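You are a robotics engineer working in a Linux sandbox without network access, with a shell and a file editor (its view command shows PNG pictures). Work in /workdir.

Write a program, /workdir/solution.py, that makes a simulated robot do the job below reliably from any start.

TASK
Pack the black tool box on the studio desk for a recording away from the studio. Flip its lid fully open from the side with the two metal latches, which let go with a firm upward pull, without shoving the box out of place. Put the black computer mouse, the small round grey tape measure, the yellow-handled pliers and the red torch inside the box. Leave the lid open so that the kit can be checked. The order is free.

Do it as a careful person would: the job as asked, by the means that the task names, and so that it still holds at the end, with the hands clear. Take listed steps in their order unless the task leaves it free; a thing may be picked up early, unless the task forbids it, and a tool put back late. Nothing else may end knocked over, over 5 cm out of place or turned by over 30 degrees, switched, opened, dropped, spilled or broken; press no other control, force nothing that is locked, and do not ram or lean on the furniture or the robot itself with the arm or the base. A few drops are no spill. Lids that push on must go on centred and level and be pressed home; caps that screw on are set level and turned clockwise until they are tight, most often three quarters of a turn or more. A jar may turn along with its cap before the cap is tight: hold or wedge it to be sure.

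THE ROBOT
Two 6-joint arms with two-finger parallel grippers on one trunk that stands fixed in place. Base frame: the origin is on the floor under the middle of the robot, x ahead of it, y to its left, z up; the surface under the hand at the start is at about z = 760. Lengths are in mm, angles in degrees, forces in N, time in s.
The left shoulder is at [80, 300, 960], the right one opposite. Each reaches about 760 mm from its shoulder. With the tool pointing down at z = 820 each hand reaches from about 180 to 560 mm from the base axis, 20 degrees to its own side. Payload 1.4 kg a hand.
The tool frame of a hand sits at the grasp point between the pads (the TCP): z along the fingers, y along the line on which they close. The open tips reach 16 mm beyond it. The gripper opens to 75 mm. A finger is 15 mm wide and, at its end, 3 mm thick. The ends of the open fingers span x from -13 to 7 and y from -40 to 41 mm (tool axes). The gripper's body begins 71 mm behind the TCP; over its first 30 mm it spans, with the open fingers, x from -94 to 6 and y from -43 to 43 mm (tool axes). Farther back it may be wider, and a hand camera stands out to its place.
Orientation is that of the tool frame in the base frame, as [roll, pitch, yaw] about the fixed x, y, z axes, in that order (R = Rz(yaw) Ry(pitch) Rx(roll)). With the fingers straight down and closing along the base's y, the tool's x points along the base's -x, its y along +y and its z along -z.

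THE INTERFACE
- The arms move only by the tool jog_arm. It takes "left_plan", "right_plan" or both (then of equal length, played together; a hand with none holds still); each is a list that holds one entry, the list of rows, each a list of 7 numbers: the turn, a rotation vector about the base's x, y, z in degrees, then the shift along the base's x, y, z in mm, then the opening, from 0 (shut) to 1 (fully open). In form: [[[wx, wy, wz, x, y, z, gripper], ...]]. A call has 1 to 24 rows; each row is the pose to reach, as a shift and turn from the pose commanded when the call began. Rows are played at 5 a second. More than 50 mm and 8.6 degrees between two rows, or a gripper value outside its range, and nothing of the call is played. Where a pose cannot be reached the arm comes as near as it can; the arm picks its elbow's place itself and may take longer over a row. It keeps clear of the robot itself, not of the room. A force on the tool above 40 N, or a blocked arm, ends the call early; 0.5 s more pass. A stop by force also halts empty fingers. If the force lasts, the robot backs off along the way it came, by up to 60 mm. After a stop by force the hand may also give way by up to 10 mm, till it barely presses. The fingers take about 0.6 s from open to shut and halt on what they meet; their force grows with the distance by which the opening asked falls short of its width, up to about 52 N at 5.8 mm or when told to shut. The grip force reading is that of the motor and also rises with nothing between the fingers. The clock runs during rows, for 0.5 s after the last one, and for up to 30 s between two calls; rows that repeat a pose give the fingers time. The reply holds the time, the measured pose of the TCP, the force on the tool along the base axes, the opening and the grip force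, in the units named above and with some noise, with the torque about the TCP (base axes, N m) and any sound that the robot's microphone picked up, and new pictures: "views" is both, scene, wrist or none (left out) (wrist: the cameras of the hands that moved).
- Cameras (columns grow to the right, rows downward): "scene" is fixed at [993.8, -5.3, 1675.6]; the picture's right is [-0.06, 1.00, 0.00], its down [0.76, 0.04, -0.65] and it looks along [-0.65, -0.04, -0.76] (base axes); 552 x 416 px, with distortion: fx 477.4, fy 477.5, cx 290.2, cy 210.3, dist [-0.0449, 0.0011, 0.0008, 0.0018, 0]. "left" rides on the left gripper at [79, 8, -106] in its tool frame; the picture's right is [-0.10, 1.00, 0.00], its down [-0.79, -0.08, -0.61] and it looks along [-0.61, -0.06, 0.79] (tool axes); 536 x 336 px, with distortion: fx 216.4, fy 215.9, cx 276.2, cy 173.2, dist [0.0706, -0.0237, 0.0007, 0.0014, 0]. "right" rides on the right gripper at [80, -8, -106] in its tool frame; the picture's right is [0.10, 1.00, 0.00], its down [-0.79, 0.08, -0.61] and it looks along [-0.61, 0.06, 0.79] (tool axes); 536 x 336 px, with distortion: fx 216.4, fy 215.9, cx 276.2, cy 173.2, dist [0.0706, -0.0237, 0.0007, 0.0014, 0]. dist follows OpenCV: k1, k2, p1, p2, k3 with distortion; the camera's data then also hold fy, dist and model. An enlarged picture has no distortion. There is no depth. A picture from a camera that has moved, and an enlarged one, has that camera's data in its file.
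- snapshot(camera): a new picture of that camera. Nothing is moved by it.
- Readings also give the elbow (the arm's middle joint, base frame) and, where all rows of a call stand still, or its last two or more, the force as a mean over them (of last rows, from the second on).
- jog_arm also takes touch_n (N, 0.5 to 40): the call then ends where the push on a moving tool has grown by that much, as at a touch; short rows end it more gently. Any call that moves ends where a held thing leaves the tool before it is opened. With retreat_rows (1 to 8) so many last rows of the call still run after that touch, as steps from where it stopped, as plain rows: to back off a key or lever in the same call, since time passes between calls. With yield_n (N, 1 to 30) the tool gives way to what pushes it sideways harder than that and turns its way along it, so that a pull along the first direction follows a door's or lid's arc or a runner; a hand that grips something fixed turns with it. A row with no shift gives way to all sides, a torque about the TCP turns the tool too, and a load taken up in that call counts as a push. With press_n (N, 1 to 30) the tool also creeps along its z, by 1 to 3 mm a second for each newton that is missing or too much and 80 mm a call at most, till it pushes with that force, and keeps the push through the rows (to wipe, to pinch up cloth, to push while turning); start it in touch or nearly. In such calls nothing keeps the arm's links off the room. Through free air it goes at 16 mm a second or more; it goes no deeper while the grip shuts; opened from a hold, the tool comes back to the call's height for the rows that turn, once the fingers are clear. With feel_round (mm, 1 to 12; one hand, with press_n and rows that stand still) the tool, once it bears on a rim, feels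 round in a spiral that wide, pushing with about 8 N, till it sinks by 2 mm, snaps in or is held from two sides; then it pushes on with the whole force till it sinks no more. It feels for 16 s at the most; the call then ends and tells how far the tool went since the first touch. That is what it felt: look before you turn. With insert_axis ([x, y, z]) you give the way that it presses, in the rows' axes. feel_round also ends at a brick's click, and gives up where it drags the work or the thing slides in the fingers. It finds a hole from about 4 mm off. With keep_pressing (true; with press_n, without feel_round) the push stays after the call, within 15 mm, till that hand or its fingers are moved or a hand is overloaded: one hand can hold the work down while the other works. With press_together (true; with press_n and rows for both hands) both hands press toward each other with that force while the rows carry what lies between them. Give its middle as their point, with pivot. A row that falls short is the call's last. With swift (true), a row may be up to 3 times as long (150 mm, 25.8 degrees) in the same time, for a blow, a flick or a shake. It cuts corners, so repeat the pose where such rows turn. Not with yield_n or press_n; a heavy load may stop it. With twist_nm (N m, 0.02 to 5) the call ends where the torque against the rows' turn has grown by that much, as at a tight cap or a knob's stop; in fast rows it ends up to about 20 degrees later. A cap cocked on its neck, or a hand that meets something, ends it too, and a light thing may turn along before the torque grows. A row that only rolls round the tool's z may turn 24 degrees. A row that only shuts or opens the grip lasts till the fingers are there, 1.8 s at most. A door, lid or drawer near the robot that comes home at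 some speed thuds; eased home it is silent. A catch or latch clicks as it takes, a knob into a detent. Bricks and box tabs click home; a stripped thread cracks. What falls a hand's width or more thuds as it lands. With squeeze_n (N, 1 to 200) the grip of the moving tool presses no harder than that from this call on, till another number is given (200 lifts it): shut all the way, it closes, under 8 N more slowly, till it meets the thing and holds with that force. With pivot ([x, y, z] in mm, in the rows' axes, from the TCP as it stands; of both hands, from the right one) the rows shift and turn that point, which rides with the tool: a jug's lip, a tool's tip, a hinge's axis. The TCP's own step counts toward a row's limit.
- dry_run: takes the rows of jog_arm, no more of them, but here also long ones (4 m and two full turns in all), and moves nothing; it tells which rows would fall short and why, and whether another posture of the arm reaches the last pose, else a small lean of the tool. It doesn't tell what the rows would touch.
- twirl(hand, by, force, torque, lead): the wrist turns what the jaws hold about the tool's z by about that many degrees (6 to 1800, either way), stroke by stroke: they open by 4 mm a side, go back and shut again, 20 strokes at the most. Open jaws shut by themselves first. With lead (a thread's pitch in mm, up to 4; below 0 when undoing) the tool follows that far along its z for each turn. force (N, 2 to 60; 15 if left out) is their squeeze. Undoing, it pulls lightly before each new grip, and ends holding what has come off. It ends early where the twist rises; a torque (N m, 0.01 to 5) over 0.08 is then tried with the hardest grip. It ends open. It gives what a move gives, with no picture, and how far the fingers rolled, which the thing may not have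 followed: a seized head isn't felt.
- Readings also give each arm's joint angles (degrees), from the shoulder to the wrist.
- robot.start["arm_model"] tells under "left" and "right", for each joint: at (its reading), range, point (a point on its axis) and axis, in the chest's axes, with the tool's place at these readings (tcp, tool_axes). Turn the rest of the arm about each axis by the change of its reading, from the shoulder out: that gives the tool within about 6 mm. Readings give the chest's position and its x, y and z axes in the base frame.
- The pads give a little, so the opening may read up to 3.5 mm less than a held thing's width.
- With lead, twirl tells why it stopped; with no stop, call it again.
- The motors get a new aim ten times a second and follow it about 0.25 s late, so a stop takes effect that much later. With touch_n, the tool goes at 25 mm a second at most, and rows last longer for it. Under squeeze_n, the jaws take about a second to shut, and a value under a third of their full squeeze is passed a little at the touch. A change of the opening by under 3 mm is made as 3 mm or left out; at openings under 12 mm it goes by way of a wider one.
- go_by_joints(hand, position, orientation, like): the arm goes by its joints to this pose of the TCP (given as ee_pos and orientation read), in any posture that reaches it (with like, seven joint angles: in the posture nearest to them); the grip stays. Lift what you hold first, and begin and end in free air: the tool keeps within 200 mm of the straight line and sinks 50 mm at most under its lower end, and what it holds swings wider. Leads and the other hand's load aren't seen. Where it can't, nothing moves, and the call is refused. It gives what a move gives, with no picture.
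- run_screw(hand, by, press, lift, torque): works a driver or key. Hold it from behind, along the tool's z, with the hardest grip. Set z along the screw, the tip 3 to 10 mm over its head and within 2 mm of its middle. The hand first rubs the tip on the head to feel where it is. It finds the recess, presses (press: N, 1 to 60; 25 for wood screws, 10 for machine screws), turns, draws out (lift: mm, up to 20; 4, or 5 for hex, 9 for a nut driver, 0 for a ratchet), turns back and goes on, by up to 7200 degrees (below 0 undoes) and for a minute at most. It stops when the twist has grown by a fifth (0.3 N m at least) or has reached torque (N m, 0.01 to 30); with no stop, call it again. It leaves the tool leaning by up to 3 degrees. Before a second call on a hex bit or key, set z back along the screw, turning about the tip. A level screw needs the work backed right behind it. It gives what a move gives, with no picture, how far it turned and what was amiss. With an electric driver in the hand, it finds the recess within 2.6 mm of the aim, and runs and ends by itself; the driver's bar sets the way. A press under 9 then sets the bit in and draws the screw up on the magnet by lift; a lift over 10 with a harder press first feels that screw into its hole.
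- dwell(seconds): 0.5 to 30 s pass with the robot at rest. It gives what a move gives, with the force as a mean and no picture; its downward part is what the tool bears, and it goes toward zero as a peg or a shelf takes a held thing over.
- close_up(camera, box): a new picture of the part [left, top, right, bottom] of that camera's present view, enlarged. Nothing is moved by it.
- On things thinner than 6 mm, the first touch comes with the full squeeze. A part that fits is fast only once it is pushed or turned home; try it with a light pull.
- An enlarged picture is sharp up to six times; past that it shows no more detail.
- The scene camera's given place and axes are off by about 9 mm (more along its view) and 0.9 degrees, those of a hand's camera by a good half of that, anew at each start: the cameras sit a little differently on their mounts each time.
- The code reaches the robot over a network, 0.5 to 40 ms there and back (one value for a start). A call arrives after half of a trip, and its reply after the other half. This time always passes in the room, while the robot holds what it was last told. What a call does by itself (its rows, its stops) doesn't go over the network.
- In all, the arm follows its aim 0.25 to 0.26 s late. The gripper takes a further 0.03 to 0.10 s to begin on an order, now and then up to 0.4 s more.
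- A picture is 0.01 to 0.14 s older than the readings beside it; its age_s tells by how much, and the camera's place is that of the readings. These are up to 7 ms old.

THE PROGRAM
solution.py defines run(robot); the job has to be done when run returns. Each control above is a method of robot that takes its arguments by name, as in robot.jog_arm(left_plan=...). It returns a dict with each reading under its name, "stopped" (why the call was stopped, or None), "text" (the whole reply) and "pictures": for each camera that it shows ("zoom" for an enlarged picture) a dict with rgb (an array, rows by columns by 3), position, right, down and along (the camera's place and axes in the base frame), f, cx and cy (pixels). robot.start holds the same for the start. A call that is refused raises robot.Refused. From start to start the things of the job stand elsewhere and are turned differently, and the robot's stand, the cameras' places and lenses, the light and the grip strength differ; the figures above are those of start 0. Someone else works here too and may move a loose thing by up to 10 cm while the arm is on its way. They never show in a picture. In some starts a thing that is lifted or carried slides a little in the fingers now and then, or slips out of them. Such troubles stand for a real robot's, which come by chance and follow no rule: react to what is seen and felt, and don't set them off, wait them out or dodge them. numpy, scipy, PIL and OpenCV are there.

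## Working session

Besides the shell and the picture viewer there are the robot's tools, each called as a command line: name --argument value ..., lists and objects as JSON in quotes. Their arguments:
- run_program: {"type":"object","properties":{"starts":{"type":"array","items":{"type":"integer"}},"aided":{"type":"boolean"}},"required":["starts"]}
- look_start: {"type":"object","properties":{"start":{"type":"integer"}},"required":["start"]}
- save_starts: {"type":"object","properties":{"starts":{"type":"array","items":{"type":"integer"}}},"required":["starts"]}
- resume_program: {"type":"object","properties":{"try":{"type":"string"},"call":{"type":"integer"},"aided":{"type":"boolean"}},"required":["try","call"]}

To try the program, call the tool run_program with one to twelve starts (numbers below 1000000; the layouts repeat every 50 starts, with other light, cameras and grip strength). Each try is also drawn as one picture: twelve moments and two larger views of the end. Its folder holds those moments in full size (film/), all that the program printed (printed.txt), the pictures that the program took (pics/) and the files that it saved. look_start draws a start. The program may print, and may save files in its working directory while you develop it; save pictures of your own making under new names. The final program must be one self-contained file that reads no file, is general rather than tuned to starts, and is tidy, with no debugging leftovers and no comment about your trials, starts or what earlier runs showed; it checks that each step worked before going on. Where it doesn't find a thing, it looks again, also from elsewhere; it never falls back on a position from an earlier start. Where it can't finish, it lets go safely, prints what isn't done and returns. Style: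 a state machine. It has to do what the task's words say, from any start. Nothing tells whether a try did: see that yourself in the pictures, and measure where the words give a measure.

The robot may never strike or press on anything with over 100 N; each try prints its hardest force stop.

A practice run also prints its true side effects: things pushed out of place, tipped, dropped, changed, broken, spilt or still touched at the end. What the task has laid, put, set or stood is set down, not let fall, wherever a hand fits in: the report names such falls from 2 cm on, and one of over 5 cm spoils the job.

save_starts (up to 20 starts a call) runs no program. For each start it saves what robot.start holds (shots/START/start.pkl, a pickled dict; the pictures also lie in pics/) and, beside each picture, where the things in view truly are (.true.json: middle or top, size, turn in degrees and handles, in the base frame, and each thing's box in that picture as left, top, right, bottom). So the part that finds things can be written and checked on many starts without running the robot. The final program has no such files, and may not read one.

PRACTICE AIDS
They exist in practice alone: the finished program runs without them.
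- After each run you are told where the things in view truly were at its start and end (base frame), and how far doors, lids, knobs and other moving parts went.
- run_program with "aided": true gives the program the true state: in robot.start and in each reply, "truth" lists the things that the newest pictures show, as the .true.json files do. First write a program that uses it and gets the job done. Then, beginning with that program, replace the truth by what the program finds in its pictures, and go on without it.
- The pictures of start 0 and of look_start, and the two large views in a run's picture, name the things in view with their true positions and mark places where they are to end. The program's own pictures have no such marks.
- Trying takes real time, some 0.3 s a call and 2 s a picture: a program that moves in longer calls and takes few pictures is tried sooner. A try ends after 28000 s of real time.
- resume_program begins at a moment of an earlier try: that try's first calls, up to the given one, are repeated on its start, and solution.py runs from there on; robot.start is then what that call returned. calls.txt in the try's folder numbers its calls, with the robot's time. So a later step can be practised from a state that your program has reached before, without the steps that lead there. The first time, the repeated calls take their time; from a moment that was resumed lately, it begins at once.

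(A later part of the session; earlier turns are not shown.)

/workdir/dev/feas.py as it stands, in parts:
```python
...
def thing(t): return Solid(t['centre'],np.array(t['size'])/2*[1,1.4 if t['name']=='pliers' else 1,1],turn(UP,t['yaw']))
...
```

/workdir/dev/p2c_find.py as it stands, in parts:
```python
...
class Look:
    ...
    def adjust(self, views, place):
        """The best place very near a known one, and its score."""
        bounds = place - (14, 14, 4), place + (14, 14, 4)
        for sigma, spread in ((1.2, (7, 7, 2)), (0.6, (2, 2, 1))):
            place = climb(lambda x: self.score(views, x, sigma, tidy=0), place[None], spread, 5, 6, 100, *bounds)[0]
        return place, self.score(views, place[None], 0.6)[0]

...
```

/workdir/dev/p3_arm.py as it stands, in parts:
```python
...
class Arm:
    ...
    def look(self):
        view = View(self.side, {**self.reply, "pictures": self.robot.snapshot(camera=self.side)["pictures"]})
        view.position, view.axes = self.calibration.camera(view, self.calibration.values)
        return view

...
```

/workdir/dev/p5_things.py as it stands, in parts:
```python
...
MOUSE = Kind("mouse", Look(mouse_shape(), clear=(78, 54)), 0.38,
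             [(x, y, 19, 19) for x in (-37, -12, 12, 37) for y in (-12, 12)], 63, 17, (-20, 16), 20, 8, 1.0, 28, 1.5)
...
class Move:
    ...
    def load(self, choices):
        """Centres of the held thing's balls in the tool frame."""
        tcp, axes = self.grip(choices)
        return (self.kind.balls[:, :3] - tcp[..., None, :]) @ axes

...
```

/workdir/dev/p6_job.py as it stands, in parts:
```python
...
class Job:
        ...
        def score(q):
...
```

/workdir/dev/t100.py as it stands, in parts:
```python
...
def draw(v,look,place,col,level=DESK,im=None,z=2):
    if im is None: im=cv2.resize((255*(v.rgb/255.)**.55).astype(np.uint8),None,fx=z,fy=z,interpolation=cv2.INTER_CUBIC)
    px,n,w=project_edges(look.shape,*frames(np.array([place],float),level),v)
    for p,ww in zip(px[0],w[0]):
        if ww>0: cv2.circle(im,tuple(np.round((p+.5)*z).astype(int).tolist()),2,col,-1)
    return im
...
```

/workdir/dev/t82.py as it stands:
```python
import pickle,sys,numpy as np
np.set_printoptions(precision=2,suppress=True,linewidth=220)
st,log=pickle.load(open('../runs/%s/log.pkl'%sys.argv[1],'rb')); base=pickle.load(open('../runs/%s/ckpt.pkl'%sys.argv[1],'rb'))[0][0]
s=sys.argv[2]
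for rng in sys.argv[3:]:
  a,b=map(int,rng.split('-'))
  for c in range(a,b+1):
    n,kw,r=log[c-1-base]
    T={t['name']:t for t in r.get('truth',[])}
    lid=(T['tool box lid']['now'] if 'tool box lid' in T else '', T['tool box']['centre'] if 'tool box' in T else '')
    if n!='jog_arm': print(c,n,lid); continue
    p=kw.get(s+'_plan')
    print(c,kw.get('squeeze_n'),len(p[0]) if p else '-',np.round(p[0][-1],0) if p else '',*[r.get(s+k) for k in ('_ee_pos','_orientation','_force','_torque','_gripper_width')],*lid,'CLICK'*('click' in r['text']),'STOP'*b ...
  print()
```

```bash
cd /workdir/dev; export OMP_NUM_THREADS=1 OPENBLAS_NUM_THREADS=1; python3 t82.py 065_start75 left 120-135 150-177 | cut -c1-230;  python3 t82.py 065_start89 left 132-147 | cut -c1-230; python3 t82.py 065_start70 left 296-308 | cut -c1-230
```

```text
120 None -  [300.8, 137.6, 1127.0] [-171.6, 30.6, 166.7] [1.4, 0.5, 1.0] [-0.05, 0.01, -0.04] 74.9 2.1 [499.0, 72.0, 822.0]  
121 10 9 [  7.   9.  46. -25. 292. -45.   1.] [277.0, 432.2, 1082.3] [179.1, 22.6, -151.8] [4.4, 1.1, 3.8] [0.01, 0.03, 0.05] 74.9 2.1 [499.0, 72.0, 822.0]  
122 None -  [276.2, 431.8, 1081.9] [179.1, 22.5, -151.7] [2.4, 0.3, 2.5] [0.02, 0.03, 0.03] 74.9 2.1 [499.0, 72.0, 822.0]  
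123 None -  [276.2, 431.8, 1081.8] [179.1, 22.5, -151.7] [2.6, 0.5, 2.7] [0.08, 0.0, 0.05] 74.9 2.1 [499.0, 72.0, 822.0]  
124 10 20 [ -37.   18.   50.  220. -350.  -99.    1.] [493.6, 84.3, 985.0] [-174.0, -16.4, -99.7] [0.9, 1.6, 0.6] [0.03, 0.03, -0.07] 51.1 2.1 [499.0, 72.0, 822.0]  
125 200 7 [  1.  -0.   0.   4.  -8. -30.   1.] [498.1, 77.4, 960.8] [-173.7, -16.5, -99.7] [4.9, 1.1, 5.5] [0.17, 0.11, -0.06] 51.1 1.7 [499.0, 72.0, 822.0]  
126 200 3 [ 1.  1.  0. -3.  3. -8.  0.] [495.6, 77.7, 955.2] [-174.6, -16.3, -99.2] [-3.4, 2.7, 1.6] [0.01, 0.03, -0.09] 28.1 -0.0 [499.0, 72.0, 822.0] CLICK 
127 2 5 [0. 0. 0. 0. 0. 0. 0.] [496.8, 77.4, 955.0] [-174.4, -16.2, -99.2] [-5.7, 2.6, 0.7] [-0.1, -0.06, -0.04] 22.6 -0.0 [499.0, 72.0, 822.0]  
128 200 3 [0. 0. 0. 0. 0. 0. 0.] [496.8, 77.4, 955.0] [-174.5, -16.1, -99.3] [-5.9, 3.1, 0.6] [-0.16, -0.05, -0.08] 22.2 -0.0 [499.0, 72.0, 822.0]  
129 18 5 [-5. -1. -0. 13. -9. 46.  0.] [498.9, 78.3, 959.1] [180.0, -16.1, -97.6] [-1.6, 0.3, -6.5] [-0.06, 0.08, 0.08] 22.2 0.0 [499.0, 72.0, 822.0]  
130 18 5 [-1. -3. -0.  4. -1. 19.  0.] [498.8, 78.2, 959.6] [-179.7, -16.2, -97.7] [4.7, -0.8, -6.8] [-0.06, 0.32, 0.01] 22.2 0.0 [499.0, 72.0, 822.0]  
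131 18 5 [-0.  1. -0.  0. -1. -5.  0.] [498.9, 78.3, 959.4] [-179.7, -16.2, -97.7] [4.4, -1.2, -5.6] [-0.03, 0.31, 0.03] 22.2 0.0 [499.0, 72.0, 822.0]  
132 18 5 [-0. -0.  0. -1.  0.  2.  0.] [498.9, 77.9, 959.6] [-179.7, -16.2, -97.7] [-1.5, 1.4, -10.2] [-0.13, 0.3, 0.01] 22.2 0.0 [499.0, 72.0, 822.0]  
133 18 2 [  2.   6.   0. -10.   5. -27.   0.] [498.3, 78.6, 958.6] [-179.8, -16.1, -97.6] [-2.6, 0.3, -4.9] [0.05, -0.02, 0.0] 22.2 -0.0 [499.0, 72.0, 822.0]  
134 18 13 [  3.  -4.   0.  -6.   6. -21.   0.] [496.7, 77.4, 956.4] [-175.0, -16.6, -99.2] [8.4, -1.5, 2.3] [-0.09, 0.24, -0.15] 22.2 -0.0 [499.0, 72.0, 822.0]  
135 18 3 [0. 0. 0. 0. 0. 0. 0.] [496.7, 77.4, 956.3] [-175.0, -16.6, -99.2] [7.6, -0.4, 1.9] [-0.09, 0.32, -0.21] 22.2 -0.0 [499.0, 72.0, 822.0]  

150 200 7 [  0.  -0.  -0.   4.  -7. -30.   1.] [500.7, 79.9, 959.5] [-171.6, -9.7, -99.2] [1.0, 0.2, 1.5] [-0.03, 0.05, -0.03] 49.9 -0.0 [499.0, 72.0, 822.0]  
151 200 3 [ 1.  1.  0. -3.  3. -8.  0.] [497.5, 80.3, 954.7] [-172.6, -9.3, -99.1] [-1.7, 1.4, 1.9] [0.0, -0.02, -0.03] 28.1 -0.0 [499.0, 72.0, 822.0]  
152 2 5 [0. 0. 0. 0. 0. 0. 0.] [496.6, 80.7, 954.5] [-173.0, -9.3, -99.1] [0.9, 0.2, 3.8] [0.09, 0.01, 0.03] 22.6 -0.0 [499.0, 72.0, 822.0]  
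153 200 3 [0. 0. 0. 0. 0. 0. 0.] [496.8, 80.9, 954.4] [-173.1, -9.3, -99.0] [-4.3, 1.4, 1.4] [-0.02, -0.12, 0.06] 22.2 -0.0 [499.0, 72.0, 822.0]  
154 18 5 [-4. -2. -0. 13. -9. 44.  0.] [498.5, 81.1, 958.0] [-177.5, -9.2, -98.0] [-7.0, 2.5, -9.1] [-0.09, 0.04, 0.06] 22.2 0.0 [499.0, 72.0, 822.0]  
155 18 5 [-1. -1. -0.  3. -1.  8.  0.] [499.0, 81.4, 958.5] [-177.6, -9.2, -98.0] [-8.0, 2.7, -11.7] [-0.09, 0.06, 0.09] 22.2 0.1 [499.0, 72.0, 822.0]  
156 18 5 [-1. -2. -0.  1. -1. 12.  0.] [499.0, 81.7, 958.9] [-177.5, -9.3, -97.9] [3.6, -1.7, -8.2] [-0.03, 0.23, 0.05] 22.2 0.1 [499.0, 72.0, 822.0]  
157 18 5 [ 0.  1. -0.  1. -0. -7.  0.] [498.9, 81.2, 958.8] [-177.6, -9.2, -98.0] [-1.8, 0.2, -9.7] [-0.09, 0.21, 0.08] 22.2 0.1 [499.0, 72.0, 822.0]  
158 18 2 [  2.   6.   1. -12.   5. -26.   0.] [498.0, 81.4, 958.1] [-178.0, -9.1, -97.9] [-2.2, 0.0, -4.3] [-0.01, 0.02, -0.03] 22.2 0.0 [499.0, 72.0, 822.0]  
159 18 13 [  2.  -3.  -0.  -6.   6. -18.   0.] [496.5, 80.8, 955.9] [-173.4, -9.7, -99.0] [12.1, -2.7, 2.7] [-0.02, 0.31, 0.07] 22.2 -0.0 [499.0, 72.0, 822.0]  
160 18 3 [0. 0. 0. 0. 0. 0. 0.] [496.4, 80.6, 955.7] [-173.4, -9.7, -99.0] [7.1, -1.0, 2.7] [-0.01, 0.23, -0.07] 22.2 -0.0 [499.0, 72.0, 822.0]  
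161 200 2 [-1.  1. -0. -1. -1. -3.  0.] [496.4, 80.3, 955.6] [-173.5, -9.7, -99.0] [-4.1, 1.1, -1.9] [-0.09, -0.07, -0.06] 22.2 -0.0 [499.0, 72.0, 822.0]  
162 200 12 [ 1. -0. -1. 21. -9. -2.  0.] [499.5, 78.9, 956.4] [-177.8, -8.8, -98.8] [-6.8, 4.6, 1.2] [-0.1, 0.16, 0.19] 21.8 -0.0 [501.0, 71.0, 822.0]  
163 200 2 [-1. -2. -0. 12. -6. -1.  0.] [503.8, 76.6, 956.7] [-177.8, -8.5, -99.1] [-9.4, 4.5, 0.0] [-0.18, 0.11, 0.23] 22.2 -0.0 [504.0, 69.0, 822.0]  
164 200 2 [-0. -1. -0.  9. -4. -1.  0.] [508.5, 73.8, 956.5] [-177.4, -8.8, -99.3] [-5.1, 4.6, 4.5] [0.0, 0.22, 0.15] 22.2 -0.0 [509.0, 67.0, 822.0]  
165 200 2 [  0.   1.  -0.  -0.   0. -12.   0.] [509.7, 73.0, 956.0] [-177.2, -8.8, -99.4] [-3.8, 3.0, 7.6] [0.08, 0.27, 0.13] 21.8 -0.0 [510.0, 66.0, 822.0]  
166 200 2 [  0.   1.   0.  -0.   0. -10.   0.] [509.4, 73.0, 955.6] [-177.3, -8.8, -99.4] [-1.5, 2.5, 11.1] [0.21, 0.16, 0.2] 21.8 -0.0 [510.0, 66.0, 822.0]  
167 200 2 [ 0.  1.  0. -0.  0. -7.  0.] [511.9, 71.3, 955.2] [-176.9, -9.2, -99.5] [-5.9, 4.5, 9.3] [0.2, 0.2, 0.18] 22.2 -0.0 [512.0, 64.0, 822.0]  
168 200 2 [  0.   4.   0. -26.   8.  29.   0.] [511.2, 71.8, 956.5] [-177.1, -9.3, -99.5] [-1.8, 1.7, 1.5] [0.19, 0.22, 0.03] 22.2 -0.0 [512.0, 64.0, 822.0]  
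169 200 19 [-1. -6. -0.  0.  1. 10.  1.] [511.2, 71.4, 957.9] [-172.1, -9.7, -100.6] [5.3, -1.0, 1.4] [-0.06, 0.06, 0.03] 49.9 -0.0 [512.0, 64.0, 822.0]  
170 200 3 [ 1.  1.  0. -3.  3. -8.  0.] [510.4, 72.7, 955.2] [-172.4, -8.9, -100.5] [1.4, -0.4, 0.5] [-0.03, 0.02, -0.01] 28.1 -0.0 [512.0, 64.0, 822.0]  
171 2 5 [  3.   3.  -0.  -7.   7. -20.   0.] [509.8, 73.8, 954.0] [-172.7, -8.4, -100.5] [-4.0, 1.9, 2.8] [-0.05, -0.05, 0.05] 22.6 -0.0 [512.0, 64.0, 822.0]  
172 200 3 [0. 0. 0. 0. 0. 0. 0.] [509.9, 73.8, 954.0] [-172.7, -8.4, -100.4] [-5.3, 2.0, 2.2] [-0.09, -0.14, 0.11] 22.2 -0.0 [512.0, 64.0, 822.0]  
173 200 24 [-11. -14.  -0.  31. -26. 124.   0.] [517.6, 73.7, 981.8] [-173.6, -7.7, -100.2] [-10.2, 3.2, -19.2] [0.0, 0.07, -0.02] 22.2 0.1 [513.0, 69.0, 843.0]  
174 200 3 [-1. -2.  0.  6. -2.  7.  0.] [530.3, 70.0, 990.5] [-169.7, -8.2, -100.8] [-5.1, 2.3, -17.2] [-0.12, -0.08, -0.07] 22.2 0.1 [525.0, 66.0, 839.0]  
175 200 2 [ 1.  1. -0. -7.  1. -2.  0.] [522.0, 72.8, 976.0] [-173.5, -7.9, -100.4] [3.8, -0.5, -11.1] [0.08, 0.4, -0.2] 22.2 9.2 [515.0, 66.0, 824.0]  
176 200 2 [-0. -1. -0. -4.  0. 10.  0.] [527.3, 57.8, 1072.8] [-158.3, -13.7, -104.0] [-1.0, -0.7, -0.4] [0.01, -0.01, 0.0] 0.0 2.2 [470.0, 65.0, 822.0]  STOP
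177 200 3 [ 1.  0. -0.  1.  1. -5.  0.] [528.3, 58.0, 1063.9] [-159.3, -13.4, -103.7] [-1.0, 0.2, -1.4] [-0.02, 0.0, 0.0] 12.9 2.2 [470.0, 65.0, 822.0]  

132 10 16 [ -41.   27.   78.  200.  -42. -157.    1.] [619.9, 103.3, 997.9] [-150.6, -8.3, -96.4] [-10.8, 1.1, -3.7] [0.05, -0.05, -0.05] 50.8 2.4 [636.0, 98.0, 822.0]  
133 10 1 [-0.  1. -0. -2. -1. -5.  1.] [620.2, 103.8, 990.2] [-151.6, -8.5, -96.0] [9.5, -3.1, 3.8] [0.02, 0.09, 0.02] 50.8 2.4 [636.0, 98.0, 822.0]  
134 10 1 [-0. -2. -1. -1.  0. 13.  1.] [619.6, 104.0, 988.9] [-151.5, -8.3, -96.4] [1.1, -1.6, -0.9] [0.0, -0.03, 0.07] 50.8 2.4 [636.0, 98.0, 822.0]  
135 10 1 [-0. -0.  1.  0.  0.  6.  1.] [619.9, 105.0, 997.1] [-150.9, -8.7, -96.1] [-3.8, 0.8, -2.2] [0.08, -0.1, 0.0] 50.8 2.4 [636.0, 98.0, 822.0]  
136 10 1 [ 1. -0. -1. -0. -2. -5.  1.] [619.7, 103.4, 995.7] [-150.7, -8.2, -96.5] [8.5, -1.6, 3.3] [-0.06, 0.04, 0.0] 50.8 2.4 [636.0, 98.0, 822.0]  
137 200 5 [  0.   1.   0.  13.  -5. -38.   1.] [631.0, 99.7, 976.0] [-150.2, -8.1, -96.6] [0.3, 0.1, 1.8] [0.04, 0.11, -0.01] 50.8 2.4 [636.0, 98.0, 822.0]  
138 200 3 [  1.   2.   0.  -5.   3. -13.   0.] [631.5, 99.9, 969.8] [-150.7, -8.2, -96.1] [-6.1, 1.8, 0.5] [-0.02, 0.03, -0.04] 27.7 2.4 [636.0, 98.0, 822.0]  
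139 2 5 [ 0.  0. -0.  0.  0.  0.  0.] [630.0, 99.8, 968.2] [-151.0, -8.1, -96.2] [0.7, 0.7, 2.9] [-0.02, -0.01, 0.0] 21.8 2.3 [637.0, 98.0, 822.0]  
140 200 3 [0. 0. 0. 0. 0. 0. 0.] [630.0, 99.8, 968.2] [-151.0, -8.1, -96.2] [0.2, 1.0, 3.7] [-0.08, -0.04, -0.01] 21.4 2.3 [637.0, 98.0, 822.0]  
141 18 6 [ -5. -15.  -0.  10. -10.  84.   0.] [628.7, 99.7, 973.9] [-146.6, -8.3, -97.0] [11.0, -1.8, -5.1] [-0.2, -0.13, -0.04] 21.4 2.8 [637.0, 98.0, 822.0]  
142 18 5 [-1. -5.  0. -2. -1. 19.  0.] [623.3, 99.8, 980.5] [-143.0, -7.7, -97.1] [9.9, -2.3, -6.6] [-0.21, -0.11, 0.03] 21.4 6.5 [637.0, 98.0, 822.0]  
143 18 5 [-1. -6.  0. -5. -0. 18.  0.] [616.5, 99.7, 987.7] [-139.0, -7.3, -97.5] [8.0, -1.8, -6.8] [-0.21, -0.18, 0.02] 21.4 10.8 [637.0, 98.0, 822.0]  
144 18 24 [   4.  -26.    2. -176.   17.  -79.    0.] [458.6, 107.8, 1014.6] [-96.5, -1.8, -99.8] [2.2, 0.4, 5.5] [0.11, -0.11, 0.08] 22.4 67.3 [601.0, 103.0, 822.0]  
145 18 4 [  0.  -8.   1. -24.   3. -22.   0.] [432.6, 108.6, 1005.5] [-86.1, -0.8, -99.7] [-0.8, -0.2, 7.2] [0.41, -0.11, 0.11] 22.4 79.0 [601.0, 103.0, 822.0]  
146 snapshot (79.0, [601.0, 103.0, 822.0])
147 18 3 [0. 0. 0. 0. 0. 0. 1.] [431.5, 109.3, 1001.9] [-87.0, -2.0, -99.9] [-1.7, 1.1, 4.3] [0.05, -0.07, 0.07] 50.2 80.4 [601.0, 103.0, 822.0]  

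296 10 16 [  52.    6.  -77.  205.  -67. -143.    1.] [564.6, 184.8, 989.6] [160.2, -3.8, 92.1] [2.3, -0.6, 1.7] [-0.08, 0.04, 0.03] 50.9 2.2 [578.0, 184.0, 822.0]  
297 10 1 [-0. -0. -0.  1.  0.  1.  1.] [564.5, 184.7, 991.3] [160.2, -3.8, 92.0] [-6.4, 2.9, -3.6] [-0.1, -0.01, 0.03] 50.9 2.2 [578.0, 184.0, 822.0]  
298 200 12 [ -0.  -2.   0.   9.   6. -18.   1.] [572.0, 187.9, 969.3] [159.0, -3.7, 92.0] [-5.8, 1.7, -1.4] [-0.11, 0.04, -0.02] 50.9 2.0 [578.0, 184.0, 822.0]  
299 200 3 [-0.  2. -0. -3. -1. -9.  0.] [571.3, 188.2, 965.9] [159.4, -3.8, 92.0] [2.4, -1.5, 1.9] [0.0, 0.06, 0.04] 27.8 2.1 [578.0, 184.0, 822.0]  
300 2 5 [0. 0. 0. 0. 0. 0. 0.] [570.5, 188.3, 965.4] [159.7, -3.8, 92.0] [0.4, -1.2, 1.4] [0.07, 0.1, 0.06] 22.8 2.2 [578.0, 184.0, 822.0]  
301 200 3 [0. 0. 0. 0. 0. 0. 0.] [570.6, 188.3, 965.2] [159.6, -3.6, 92.4] [-1.3, 0.4, 0.4] [0.05, 0.04, 0.15] 22.1 2.1 [578.0, 184.0, 822.0]  
302 18 6 [ -0. -12.   1.   2.   1.  49.   0.] [566.1, 187.1, 972.8] [154.5, -2.6, 93.0] [4.9, -2.1, -5.9] [-0.03, -0.12, 0.02] 22.3 4.8 [578.0, 184.0, 822.0]  
303 18 5 [-0. -6.  0. -4.  1. 17.  0.] [558.9, 187.3, 980.8] [150.3, -1.9, 93.3] [5.3, -1.6, -6.5] [-0.12, -0.1, 0.0] 22.3 9.4 [578.0, 184.0, 822.0]  
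304 18 5 [-1. -7.  0. -6.  0. 15.  0.] [550.4, 187.7, 989.1] [145.2, -1.1, 93.5] [8.2, -2.7, -5.8] [-0.1, 0.02, -0.06] 22.1 14.8 [578.0, 184.0, 822.0]  
305 18 24 [  -1.  -34.   -2. -170.    9.  -54.    0.] [398.2, 196.5, 999.4] [99.5, 4.9, 92.6] [1.4, -0.8, 4.2] [0.09, -0.29, 0.08] 22.1 84.6 [577.0, 184.0, 822.0]  
306 18 4 [ -1.  -9.  -0. -24.   1. -20.   0.] [371.1, 199.3, 978.3] [90.6, 5.9, 91.4] [-0.9, -0.4, 2.8] [0.01, -0.25, -0.03] 22.3 99.4 [577.0, 184.0, 822.0]  
307 snapshot (99.4, [577.0, 184.0, 822.0])
308 18 3 [0. 0. 0. 0. 0. 0. 1.] [369.8, 200.5, 971.2] [92.1, 4.3, 91.7] [-1.8, 0.0, 1.9] [-0.02, -0.1, -0.13] 50.4 102.1 [577.0, 184.0, 822.0]  
```

```bash
cd /workdir/dev; cat p2_eye.py p2c_find.py; cat eps.py t100.py
```

```text
# ---------------------------------------------------------------- pictures

GRIPPER_OUTLINE = np.array([(210, 128), (232, 128), (240, 245), (310, 245), (312, 135), (342, 135),
                            (480, 260), (470, 336), (80, 336), (70, 255)])
CHANNELS = {"grey": ((1 / 3, 1 / 3, 1 / 3), 0.012), "red": ((1, -0.7, -0.3), 0.07), "yellow": ((0.4, 0.6, -1), 0.07)}


def blur(image, sigma):
    return cv2.GaussianBlur(image, (0, 0), sigma)


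def reading_pose(reply, side):
    return (np.array(reply[side + "_ee_pos"], float),
            Rotation.from_euler("xyz", reply[side + "_orientation"], degrees=True).as_matrix())


class View:
    """A hand camera's picture without distortion; `position` and `axes` are set by the calibration."""

    def __init__(self, side, reply):
        picture = reply["pictures"][side]
        tcp, tool = reading_pose(reply, side)
        self.side, self.q = side, inverse(side, tcp, tool, nearest=True)
        self.position = np.array(picture["position"], float)
        self.axes = np.stack([picture["right"], picture["down"], picture["along"]], 1).astype(float)
        self.mount = (tool.T @ (self.position - tcp), tool.T @ self.axes)
        self.focal = np.array([picture["f"], picture.get("fy", picture["f"])], float)
        self.middle = np.array([picture["cx"], picture["cy"]], float)
        lens = np.array([[self.focal[0], 0, self.middle[0]], [0, self.focal[1], self.middle[1]], [0, 0, 1]])
        height, width = picture["rgb"].shape[:2]
        maps = cv2.initUndistortRectifyMap(lens, np.array(picture.get("dist", np.zeros(5)), float), None, lens,
                                           (width, height), cv2.CV_32FC1)
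        self.rgb = cv2.remap(np.ascontiguousarray(picture["rgb"]), *maps, cv2.INTER_CUBIC, None, cv2.BORDER_REPLICATE)
        self.mask = ((maps[0] > 2) & (maps[0] < width - 3) & (maps[1] > 2) & (maps[1] < height - 3)).astype(np.uint8)
        cv2.fillPoly(self.mask, [GRIPPER_OUTLINE], 0)
        self.fields = {}

    def pixels(self, points):
        seen = (points - self.position) @ self.axes
        return (seen[..., :2] / np.maximum(seen[..., 2:], 1) * self.focal + self.middle).astype(np.float32)

    def shows(self, points, screens=(), margin=15):
        pixels = self.pixels(points)
        inside = ((pixels > -margin) & (pixels < np.add(self.mask.shape[::-1], margin))).all(1)
        return inside & ~np.any([screen.hides(self.position, points) for screen in screens], 0)

    def field(self, channel, sigma):
        if (channel, sigma) not in self.fields:
            self.fields[channel, sigma] = edge_field(self.edges(channel), self.mask, sigma)
        return self.fields[channel, sigma]

    def slopes(self, channel):
        image = blur(np.log(self.rgb.astype(np.float32) + 10) @ np.float32(CHANNELS[channel][0]), 0.9)
        return cv2.Scharr(image, -1, 1, 0) / 32, cv2.Scharr(image, -1, 0, 1) / 32

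    def edges(self, channel):
        """Edge strength times (cos, sin) of twice the edge's angle, so that its polarity does not matter."""
        gx, gy = self.slopes(channel)
        norm = 3.0 * blur(gx * gx + gy * gy, 3.5) + CHANNELS[channel][1] ** 2
        return np.dstack([(gx * gx - gy * gy) / norm, 2 * gx * gy / norm])

    def busy(self):
        """How much goes on near each pixel, beside the mask."""
        square = np.hypot(*self.slopes("grey")) ** 2
        return np.dstack([blur(square / (square + 0.06 ** 2), 2) * self.mask, self.mask]).astype(np.float32)

    def features(self):
        """Rays and descriptors of the picture's distinctive points."""
        grey = (255 * np.sqrt(self.rgb.mean(2) / 255)).astype(np.uint8)
        points, found = cv2.SIFT_create(1500, contrastThreshold=0.012).detectAndCompute(grey, self.mask)
        if len(points) < 2:
            return np.zeros((2, 3)), np.zeros((2, 128), np.float32)
        flat = (np.array([point.pt for point in points]) - self.middle) / self.focal
        return np.c_[flat, np.ones(len(flat))], np.sqrt(found / found.sum(1, keepdims=True))


# ------------------------------------------------------------ edge matching
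# A shape is a table of edge pieces: point, tangent, facing, rounding radius
# and the cosine down to which the piece faces the camera.

def edge(corners, facing, radius=0.0, limit=0.1, step=10.0):
    """Pieces along a polyline; `facing` is a direction or a function of the points."""
    corners = np.array(corners, float)
    run = np.r_[0, np.cumsum(np.linalg.norm(np.diff(corners, axis=0), axis=1))]
    stops = np.linspace(0, run[-1], max(int(round(run[-1] / step)), 1) + 1)
    ends = np.stack([np.interp(stops, run, column) for column in corners.T], 1)
    points = (ends[1:] + ends[:-1]) / 2
    faces = unit(facing(points) if callable(facing) else np.tile(facing, (len(points), 1)))
    return np.c_[points, unit(np.diff(ends, axis=0)), faces, np.tile([radius, limit], (len(points), 1))]


def mirrored(shape, axis):
    flip = np.ones(11)
    flip[[axis, axis + 3, axis + 6]] = -1
    return np.vstack([shape, shape * flip])


def edge_field(edges, mask, sigma):
    soft = blur(edges * mask[..., None], sigma) * (1 + sigma * sigma) ** 0.4 if sigma else edges * mask[..., None]
    return np.dstack([soft, mask]).astype(np.float32)


def project_edges(shape, centres, axes, view):
    """Pixels, picture normals and weights of a shape's pieces, for a stack of poses."""
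    shape = shape.astype(np.float32)
    point, tangent, facing, (radius, limit) = shape[:, :3], shape[:, 3:6], shape[:, 6:9], shape[:, 9:].T
    back = np.swapaxes(axes, -1, -2)
    ray = point - apply(back, view.position - centres).astype(np.float32)[:, None]
    depth = np.sqrt(np.einsum("nek,nek->ne", ray, ray))
    normal = np.cross(tangent, ray)
    length = np.sqrt(np.einsum("nek,nek->ne", normal, normal)) + 1e-6
    side = np.einsum("nek,ek->ne", normal, facing) / length
    shown = np.where(radius > 0, abs(side), -np.einsum("nek,ek->ne", ray, facing) / depth) > limit
    to_camera = (back @ view.axes).astype(np.float32)
    seen = (ray + normal * (np.sign(side) * radius / length)[..., None]) @ to_camera
    normal = (normal @ to_camera)[..., :2]
    pixels = seen[..., :2] / np.maximum(seen[..., 2:], 1) * np.float32(view.focal) + np.float32(view.middle)
    return pixels, normal, shown * length / depth * np.minimum(1, 330 / depth)


def edge_support(shape, centres, axes, view, field):
    """For each piece of the shape: how much edge the picture shows along it, and how much it could show."""
    pixels, normal, weight = project_edges(shape, centres, axes, view)
    found = cv2.remap(field, pixels, None, cv2.INTER_LINEAR)
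    nx, ny = normal[..., 0], normal[..., 1]
    along = (found[..., 0] * (nx * nx - ny * ny) + found[..., 1] * 2 * nx * ny) / (nx * nx + ny * ny + 1e-6)
    return weight * along, weight * found[..., 2]


# ------------------------------------------------------------------ shapes
# A thing's frame has its origin on the surface under it and x along its length.

def arc(centre, radius, plane, start=0, end=360):
    angle = np.radians(np.linspace(start, end, 25))
    return np.array(centre) + radius * (np.outer(np.cos(angle), np.eye(3)[plane[0]]) + np.outer(np.sin(angle), np.eye(3)[plane[1]]))


def fourfold(*pieces):
    return mirrored(mirrored(np.vstack(pieces), 0), 1)


def placed(shape, origin, axes):
    """A shape in another frame."""
    return np.c_[shape[:, :3] @ axes.T + origin, shape[:, 3:6] @ axes.T, shape[:, 6:9] @ axes.T, shape[:, 9:]]


def mouse_shape():
    core = np.vstack([arc((29, 0, 10), 11, (0, 1), 0, 90), [(5, 10, 17)], arc((-24.3, 0, 16), 13.8, (0, 1), 90, 180)])
    outline = edge(core, lambda p: p * [1, 1, 0] - np.clip(p, [-24.3, 0, 0], [29, 0, 0]), 16, 0, step=8)
    wheel = edge([(17.5, 0, 32.5), (17.5, 3.7, 32.5), (36, 3.7, 29.5), (36, 0, 29.5)], UP, limit=0.3, step=5)
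    return mirrored(np.vstack([outline, wheel]), 1)


def tape_shape():
    hub = np.array([0, 0, 33.5])
    rim = edge(arc(hub + [0, 16, 0], 25, (0, 2), -50, 230), lambda p: unit((p - hub) * [1, 0, 1]) + [0, 1, 0], 4.5, 0.5, step=14)
    face = edge(arc(hub + [0, 17.5, 0], 28, (0, 2)), (0, 1, 0), limit=0.25, step=14)
    ends = [edge([hub - [0, 12, 0], hub + [0, 12, 0]], (s, 0, 0), 34.3, 0.3, step=8) for s in (-1, 1)]
    return np.vstack([mirrored(np.vstack([rim, face]), 1)] + ends)


def torch_shape():
    def end(hub, radius):
        return edge(arc(hub, radius, (2, 1), 0, 150), lambda p: unit(p - hub) + (np.sign(hub[0]), 0, 0), 2.2, 0.6, step=0.58 * radius)

    return mirrored(np.vstack([edge([(-78, 0, 17.4), (18, 0, 20)], (0, 1, 0), 16.1, 0, step=16), end((-79.3, 0, 17.3), 14),
                               edge([(45, 0, 20.8), (80, 0, 21.7)], (0, 1, 0), 22.5, 0, step=12), end((79.5, 0, 21.8), 20.4)]), 1)


def handle_shape(side):
    sides = [edge([(-80, 20.5 * side, 8), (-35, 20.7 * side, 8), (12, 15.4 * side, 8)], (0, s, 0), 7.9, 0, step=16) for s in (-1, 1)]
    ends = [edge([(x, y * side - 4, 8), (x, y * side + 4, 8)], (x, 0, 0), 2, 0, step=4) for x, y in ((-83.6, 20.5), (16.4, 14.9))]
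    return np.vstack(sides + ends)


def round_shape(rings, walls):
    """An upright round thing from its rings (height, radius) and straight walls (from, to, radius)."""
    return np.vstack([edge(arc((0, 0, z), r, (0, 1)), UP, limit=-2, step=14) for z, r in rings]
                     + [edge([(0, 0, a), (0, 0, b)], (s, 0, 0), r, -1, step=14) for a, b, r in walls for s in (-1, 1)])


# The box's x runs along its hinge, its y from the latches to the hinge.
BODY_EDGES = fourfold(edge([(0, 98.5, 0), (120, 98.5, 0)], (0, 1, 0), step=30),
                      edge([(193.5, 0, 0), (193.5, 80, 0)], (1, 0, 0), step=27),
                      edge([(178, 81.8, 15), (183.3, 87.1, 120)], (1, 1, 0), 16.7, 0.6, step=26),
                      edge([(0, 103.9, 123), (85, 103.9, 123)], (0, 1, 0), step=21),
                      edge([(150, 103.9, 123), (180, 103.9, 123)], (0, 1, 0), step=30),
                      edge([(198.6, 0, 123), (198.6, 85, 123)], (1, 0, 0), step=21))
LID_EDGES = fourfold(edge([(0, 92.3, 161.7), (175, 92.3, 161.7)], (0, 1, 1), 10.9, 0.6, step=25),
                     edge([(187.7, 0, 161.7), (187.7, 80, 161.7)], (1, 0, 1), 10.9, 0.6, step=20),
                     edge([(99.7, 0, 178.4), (99.7, 55, 178.4)], UP, step=27),
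                     edge([(179.7, 0, 178.4), (179.7, 55, 178.4)], UP, step=27),
                     edge([(108, 63.7, 178.4), (170, 63.7, 178.4)], UP, step=21),
                     edge([(0, 5.5, 191.5), (60, 5.5, 191.5)], (0, 1, 0), 5.5, 0.4, step=12))
RIM_EDGES = fourfold(edge([(0, 102.5, 123.5), (180, 102.5, 123.5)], UP, limit=0.2, step=20),
                     edge([(197.5, 0, 123.5), (197.5, 85, 123.5)], UP, limit=0.2, step=14))
LATCH = [(94, -105.5, 143), (94, -105.5, 108), (132, -105.5, 108), (132, -105.5, 143), (94, -105.5, 143)]
LATCH_EDGES = mirrored(np.vstack([edge(LATCH, (0, -1, 0), step=12),
                                  edge([(0, -101, 129), (32, -101, 129)], (0, -1, 0.3), step=12),
                                  edge([(110, 104.4, 125), (148, 104.4, 125)], (0, 1, 0.3), step=6)]), 0)
OPEN_LID_EDGES = np.vstack([LID_EDGES, RIM_EDGES * np.where(np.arange(11) == 8, -1, 1),
                            mirrored(edge(LATCH, (0, -1, 0), step=12), 0),
                            mirrored(edge(np.minimum(LATCH[:4], (999, 0, 122)), (0, 1, 0), step=12), 0)])


# ----------------------------------------------------------------- finding

def frames(places, level=DESK):
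    """Origins and axes of places given as (x, y, yaw)."""
    return np.c_[places[:, :2], np.full(len(places), level)], about(2, places[:, 2])


def agreement(shape, channel, sigma, views, origins, axes, screens=(), margin=15):
    """For each pose, how well the views bear the shape out; a few strong edges count less than a whole outline."""
    found, shown = total = np.zeros((2, len(origins), len(shape)), np.float32)
    middles = origins + apply(axes, shape[:, :3].mean(0))
    for view in views:
        seen = np.flatnonzero(view.shows(middles, screens, margin))
        for part in np.split(seen, np.arange(1500, len(seen), 1500)) if len(seen) else ():
            total[:, part] += edge_support(shape, origins[part], axes[part], view, view.field(channel, sigma))
    support = 1 - np.exp(-4 * np.maximum(found / (shown + 0.05), -0.2))
    return (support * np.sqrt(shown)).sum(1) / (np.sqrt(shown).sum(1) + 0.35 * len(shape))


class Look:
    """How a kind of thing shows in pictures; `clear` are the half sizes of an oval of plain desk round it.

    It is sought in steps of (x, y, yaw), and looks much the same again after a turn by `period`.
    """

    def __init__(self, shape, channel="grey", clear=None, step=(9, 9, 15), period=180):
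        self.shape, self.channel, self.step, self.period = shape, channel, np.array(step, float), period
        self.ring = None if clear is None else arc((0, 0, 0), 1, (0, 1))[1::2] * (*clear, 0)

    def clutter(self, views, origins, axes, screens):
        total = np.tile([0.3, 1.0], (len(origins), 1))
        for view in views if self.ring is not None else ():
            seen = np.flatnonzero(view.shows(origins + 20 * UP, screens))
            for part in np.split(seen, np.arange(9000, len(seen), 9000)) if len(seen) else ():
                pixels = view.pixels(origins[part, None] + self.ring @ np.swapaxes(axes[part], 1, 2))
                total[part] += cv2.remap(view.busy, pixels, None, cv2.INTER_LINEAR).sum(1)
        return np.maximum(total[:, 0] / total[:, 1] - 0.3, 0)

    def score(self, views, places, sigma, screens=(), level=DESK, tidy=0.6):
        poses = frames(places, level)
        value = agreement(self.shape[::1 + (sigma > 2)], self.channel, sigma, views, *poses, screens)
        return value - tidy * self.clutter(views, *poses, screens) if tidy else value

    def refine(self, views, places, screens=(), level=DESK, keep=8):
        """The best distinct places (x, y, yaw) near the given ones, with their scores, best first."""
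        for sigma, spread, count in ((1.2, 0.6 * self.step, 3 * keep), (0.6, 2.0, keep)):
            places = polish(lambda x: self.score(views, x, sigma, screens, level, 0), places, spread, 5, 40)[0]
            values = self.score(views, places, sigma, screens, level)
            best = np.argsort(-values)[:count] if sigma > 1 else peaks(places[:, :2], values, 40, count)
            places, values = places[best], values[best]
        return list(zip(places, values))

    def adjust(self, views, place):
        """The best place very near a known one, and its score."""
        bounds = place - (14, 14, 4), place + (14, 14, 4)
        for sigma, spread in ((1.2, (7, 7, 2)), (0.6, (2, 2, 1))):
            place = climb(lambda x: self.score(views, x, sigma, tidy=0), place[None], spread, 5, 6, 100, *bounds)[0]
        return place, self.score(views, place[None], 0.6)[0]

    def locate(self, views, low, high, screens=(), level=DESK, tries=60, allowed=None):
        """The best places between two corners that lie outside the screens."""
        places = grid(*map(np.arange, (*low, 0), (*np.add(high, 1), self.period), self.step))
        places = places[allowed(places)] if allowed else places
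        for screen in screens:
            places = places[screen.distance(frames(places, level + 10)[0]) > 10]
        if not len(places):
            return [(np.zeros(3), -1.0)]
        values = self.score(views, places, 2.5, screens, level, 0.4)
        places = places[peaks(places[:, :2], values, 3 * self.step[0], tries)]
        reverse = 2 * apply(about(2, places[:, 2]), self.shape[:, :3].mean(0) * (1, 1, 0)) + (0, 0, 180)
        return self.refine(views, np.vstack([places, places + reverse]), screens, level)


def desk_brink(views):
    """The space off the desk's near edge."""
    line = edge([(0, -420, 0), (0, 340, 0)], UP, limit=-2, step=25)
    places = grid(np.arange(150, 380, 2), [0], np.arange(-8, 8, 0.4))
    x, _, yaw = places[np.argmax(agreement(line, "grey", 1.2, views, *frames(places), margin=900) + places[:, 0] / 1000)]
    return Solid(apply(about(2, yaw), (-500, 0, 0)) + (x, 0, DESK), (500, 2000, 500), about(2, yaw))


BOX_LOOK = Look(np.vstack([BODY_EDGES, LID_EDGES]), step=(14, 14, 5))
CUP_LOOK = Look(round_shape([(92, 38)], [(8, 88, 38)]), step=(7, 7, 180))
BOTTLE_LOOK = Look(round_shape([(212, 15)], [(10, 150, 32), (195, 212, 15)]), step=(7, 7, 180))
# episodes of hand-camera views from run logs
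from off import *
import io
def load(run):
    st,log=pickle.load(open('../runs/%s/log.pkl'%run,'rb')); ck=pickle.load(open('../runs/%s/ckpt.pkl'%run,'rb'))
    def job(b):
        class U(pickle.Unpickler):
            def persistent_load(s,p): return None if p in('robot','view') else st if p=='reply' else globals()[p[6:]] if p.startswith('class:') else [f for f in FORMS if f[0].name==p[5:].split('#')[0]][0][int((p+'#0').split('#')[1])]
            def find_class(s,m,n): return globals()[n] if n in globals() and isinstance(globals()[n],type) else super().find_class(m,n)
        return U(io.BytesIO(b)).load()
    base=ck[0][0]; out=[]; T={t['name']:t for t in st.get('truth',[])}; reply=st
    cks=[(c[0],c[1],job(c[2])) for c in ck]
    for i,(n,kw,r) in enumerate(log):
        c=base+i+1; T={**T,**{t['name']:t for t in r.get('truth',[])}}
        if n in('jog_arm','dwell'): reply=r
        if n=='snapshot' and kw['camera']!='scene':
            k=[x for x in cks if x[0]<c][-1]; J=k[2][0]; side=kw['camera']
            if k[1]=='survey': continue
            v=View(side,{**reply,'pictures':r['pictures']}); cal=J.arms[side].calibration; v.position,v.axes=cal.camera(v,cal.values)
            out.append(dict(call=c,ck=k[0],state=k[1],job=J,T0=k[2][2],T=T,view=v))
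    return out
from eps import *
def draw(v,look,place,col,level=DESK,im=None,z=2):
    if im is None: im=cv2.resize((255*(v.rgb/255.)**.55).astype(np.uint8),None,fx=z,fy=z,interpolation=cv2.INTER_CUBIC)
    px,n,w=project_edges(look.shape,*frames(np.array([place],float),level),v)
    for p,ww in zip(px[0],w[0]):
        if ww>0: cv2.circle(im,tuple(np.round((p+.5)*z).astype(int).tolist()),2,col,-1)
    return im
if __name__=='__main__':
    E={e['call']:e for e in load('064_start72')}; ims=[]
    for c,kind,pl in ((187,TORCH,(306,-154,82)),(191,TORCH,(306,-154,82)),(256,TORCH,(304,-154,82)),(263,TORCH,(304,-154,82)),(200,MOUSE,(541,-315,62)),(300,MOUSE,(541,-315,62))):
        ims.append(draw(E[c]['view'],kind.look,pl,(0,255,0))[:520,150:900])
    cv2.imwrite('/workdir/view/v.png',np.vstack([np.hstack(ims[i:i+2]) for i in (0,2,4)])[...,::-1])
```

```bash
cd /workdir/dev; grep -n "def swung" -A14 p1_kin.py; grep -n "^Q_LOW\|^Q_HIGH\|^Q_WEIGHT\|^CHEST\|^MAST\|^DESK" p1_kin.py; grep -n "def straddle" -A8 p1_kin.py; grep -n "def hand_balls" -A16 p1_kin.py; cat ../runs/065_start70/printed.txt | cut -c1-200 | sed -n 120,160p
```

```text
171:def swung(side, q, shift):
172-    """The posture in which the three big joints alone have moved the fingertips by `shift`."""
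173-    def tips(q):
174-        tcp, axes, _ = forward(side, q)
175-        return tcp + 16 * axes[..., 2]
176-
177-    target, nudges = tips(q) + shift, np.eye(3, 6)
178-    for _ in range(3):
179-        levers = (tips(q[..., None, :] + 0.01 * nudges) - tips(q)[..., None, :]) / 0.01
180-        damped = levers @ np.swapaxes(levers, -1, -2) + 0.1 * np.eye(3)
181-        q = q + apply(np.linalg.inv(np.nan_to_num(damped, nan=0.0) + 1e-9 * np.eye(3)) @ levers, target - tips(q)) @ nudges
182-    return q
183-
184-
185-def joint_room(q):
10:DESK = 760.0
119:Q_LOW = np.array([-120.0, -88.0, 2.0, -88.0, -88.0, -118.0])
120:Q_HIGH = np.array([120.0, 118.0, 175.0, 88.0, 88.0, 118.0])
222:DESK_TOP = Solid([700, 0, DESK - 100], [1500, 1500, 100])
223:CHEST = Solid([50, 0, 835], [128, 445, 40])
224:MAST = Solid([0, 0, 1300], [0, 0, 450], radius=40)
268:Q_WEIGHT = np.array([1.0, 1.0, 0.8, 0.6, 0.5, 0.3])
261:def straddle(point, axes, opening, floor):
262-    """How far back along the fingers the TCP must stay from a point for their tips to clear a floor."""
263-    tips = hand_balls(opening)[:8]
264-    lowest = (axes[..., 2, :] @ tips[:, :3].T - tips[:, 3]).min(-1)
265-    return np.maximum(floor - lowest - point[..., 2], 0) / np.maximum(-axes[..., 2, 2], 0.1)
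266-
267-
268-Q_WEIGHT = np.array([1.0, 1.0, 0.8, 0.6, 0.5, 0.3])
269-
227:def hand_balls(opening):
228-    """Balls (x, y, z, radius) in the tool frame that cover fingers, body and camera."""
229-    finger = [(2, 12, 4), (-6, 12, 4), (1, -2, 5), (-16, -2, 5), (-1, -20, 7), (-30, -20, 7),
230-              (-3, -42, 10), (-27, -42, 10), (-51, -42, 10), (-6, -68, 13), (-44, -68, 13), (-82, -68, 13)]
231-    balls = [(x, s * (opening / 2 + r - 2), z, r) for x, z, r in finger for s in (-1, 1)]
232-    balls += [(x, y, -86, 18) for x in (-12, -76) for y in (-27, 0, 27)]
233-    balls += [(-44, 0, -120, 33), (2, 0, -126, 9), (26, 0, -123, 9), (52, 0, -120, 9), (84, 0, -113, 22)]
234-    return np.array(balls, float)
235-
236-
237-ARM_MIX = np.array([(1 - t, t, 0, 0, 0, 0) for t in (0.4, 0.6, 0.8, 1.0)]
238-                   + [(0, 0, 1 - t, t, 0, 0) for t in np.linspace(0, 1, 8)]
239-                   + [(0, 0, 0, 0.5, 0.5, 0), (0, 0, 0, 0, 1, 0), (0, 0, 0, 0, 0.45, 0.55), (0, 0, 0, 0, 0, 1)])
240-ARM_RADII = np.array([40] * 4 + [36] + [32] * 5 + [36, 42, 36, 35, 39, 39], float)
241-
242-
243-def arm_balls(side, q, hand):
  down [-1.1 -1.2 -0.9] dz 0.95 59.11
  grip 55.4 [-5.7  1.4 -0.3]
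  call 606 STOP row 3 (left hand): the held thing left the tool
pick: the mouse has slipped
== 606 recover t 1169
  call 607 STOP row 3 (left hand): the held thing left the tool
  slipped at [ 482.1 -183.   823.6] 5.5 true z [ 0. 38.] tilt 0 [ 16.1 -10.5 -12.8]
  adrift left [ 1.1  0.7 -1. ]
  adrift right [ 0.1 -1.3 -2.2]
box fit [-0.1  2.3  0.5] 105.88 0.34 0.24
== 621 find t 1196
  spot 2 False mouse [ 20.5  10.6 149.4] 0.42 true z [ 0. 38.] tilt 0 [ -12.9  -13.8 -163. ]
  spot 3 False mouse [ 17.8   5.6 344.7] 0.63 true z [ 0. 38.] tilt 0 [-10.2  -8.8   1.7]
mouse Packing left [ -0.5  47.5  20.  -15.2  89.7 104.1  12.   71.6  96.    8.3 -11.1] -13.53 loss 3.7 fall 33.52
  call 639 the left forearm leant on something, up to 5 N
  call 640 the left forearm leant on something, up to 5 N
  hover [-2.8  2.1 -2.7] 0.31 rival [ 132.5   65.7 -266.3] 0.44 true z [ 0. 38.] tilt 0 [ -7.4 -10.9   4.4]
  call 643 the left forearm leant on something, up to 14 N
  call 647 the left forearm leant on something, up to 4 N
  hover [-14.   14.    2.3] 0.21 rival [111.   71.6 -26.5] 0.44 true z [ 0. 38.] tilt 0 [  3.9 -22.8  -0.5]
  call 650 the left forearm leant on something, up to 5 N
== 650 find t 1256
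  spot 2 False mouse [ 0.1  2.2 -3.5] 0.54 true z [ 0. 38.] tilt 0 [-10.2 -11.    5.3]
mouse Packing left [ -0.6  43.7  20.  -14.6  87.4 107.6  14.4  78.5  84.5  10.9  -9.8] -15.43 loss 3.48 fall 33.78
  hover [  0.2 -12.9  -3.9] 0.31 rival [  23.8   18.5 -290.5] 0.41 true z [ 0. 38.] tilt 0 [-10.4   1.9   9.3]
  call 663 the left forearm leant on something, up to 6 N
  hover [ 1.1 -1.2 -0. ] 0.19 rival [  95.7   73.1 -220.6] 0.45 true z [ 0. 38.] tilt 0 [-11.3  -8.8   5.7]
  down [-1.2  0.7 -0.2] dz 1.12 53.27
  grip 41.3 [-17.1   9.5   0.5]
pick: the mouse is not in the hand
== 671 recover t 1296
box fit [-0.7  5.7 -0.8] 103.48 0.36 0.2
== 681 find t 1321
  spot 2 False mouse [ 19.7  -8.4 -10.6] 0.57 true z [ 0. 38.] tilt 0 [-9.9 -8.6  2.2]
mouse Staging right [ -0.5   4.7  -0.8   0.2  90.  431.9 -99.5   6.9] -19.01 loss 8.0 fall 0.0
  hover [0.  1.4 2.5] 0.53 rival [  81.    87.4 -228.5] 0.35 true z [ 0. 38.] tilt 0 [-10.  -10.   -0.2]
  hover [ 1.4 -3.1  1.1] 0.35 rival [  98.2   81.6 -195. ] 0.38 true z [ 0. 38.] tilt 0 [-11.3  -6.9  -1.3]
  down [ 0.4 -2.9  2.8] dz -2.8 53.84
  grip 60.0 [ 0.4 -2.5  2.8]
  call 704 STOP row 7 (right hand): the held thing left the tool
pick: the mouse has slipped
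```

```bash
cd /workdir/dev; export OMP_NUM_THREADS=1 OPENBLAS_NUM_THREADS=1; cat > t105.py <<'E'
from t100 import *
E=[e for e in load('065_start70') if e['state']=='pick' and e['job'].thing.kind.name=='mouse']
print([e['call'] for e in E])
ims=[]
for e in E[:12]:
    T=e['T']['computer mouse']; pl=np.array([*T['centre'][:2],T['yaw']+90])+(9.5,10,-2)
    v=e['view']; print(e['call'],MOUSE.look.adjust([v],pl)[0]-pl,MOUSE.look.adjust([v],pl)[1], MOUSE.look.score([v],pl[None],0.6,tidy=0))
    ims.append(draw(v,MOUSE.look,pl,(0,255,0),z=1.5)[:400,120:720])
cv2.imwrite('/workdir/view/v.png',np.vstack([np.hstack(ims[i:i+3]) for i in (0,3,6,9)])[...,::-1])
E
python3 t105.py
```

```text
[384, 391, 520, 527, 561, 574, 577, 596, 600, 641, 648, 661, 666, 693, 698]
384 [ 9.7 -5.4  4. ] 0.36739033460617065 [0.2]
391 [ 12.2 -13.1  -4. ] 0.30789247155189514 [0.2]
520 [14.  -7.3  2.7] 0.33393198251724243 [0.2]
527 [ 5.   0.3 -3.2] 0.33786657452583313 [0.1]
561 [  8.4 -11.4  -4. ] 0.26201555664722737 [0.2]
574 [ 4.4 -4.1 -4. ] 0.20386941804335668 [0.1]
577 [-7.5 -4.8 -0.6] 0.2144901305437088 [0.1]
596 [ 4.2 -2.7 -1.9] 0.31611042462862454 [0.2]
600 [-2.4  0.3 -4. ] 0.2041188104586168 [0.]
641 [-1.6  0.7 -2.4] 0.30528637766838074 [0.2]
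648 [-7.  10.1 -1.3] 0.22445416450500488 [0.]
661 [ 0.2 -2.7 -0.5] 0.3069663941860199 [0.2]
```

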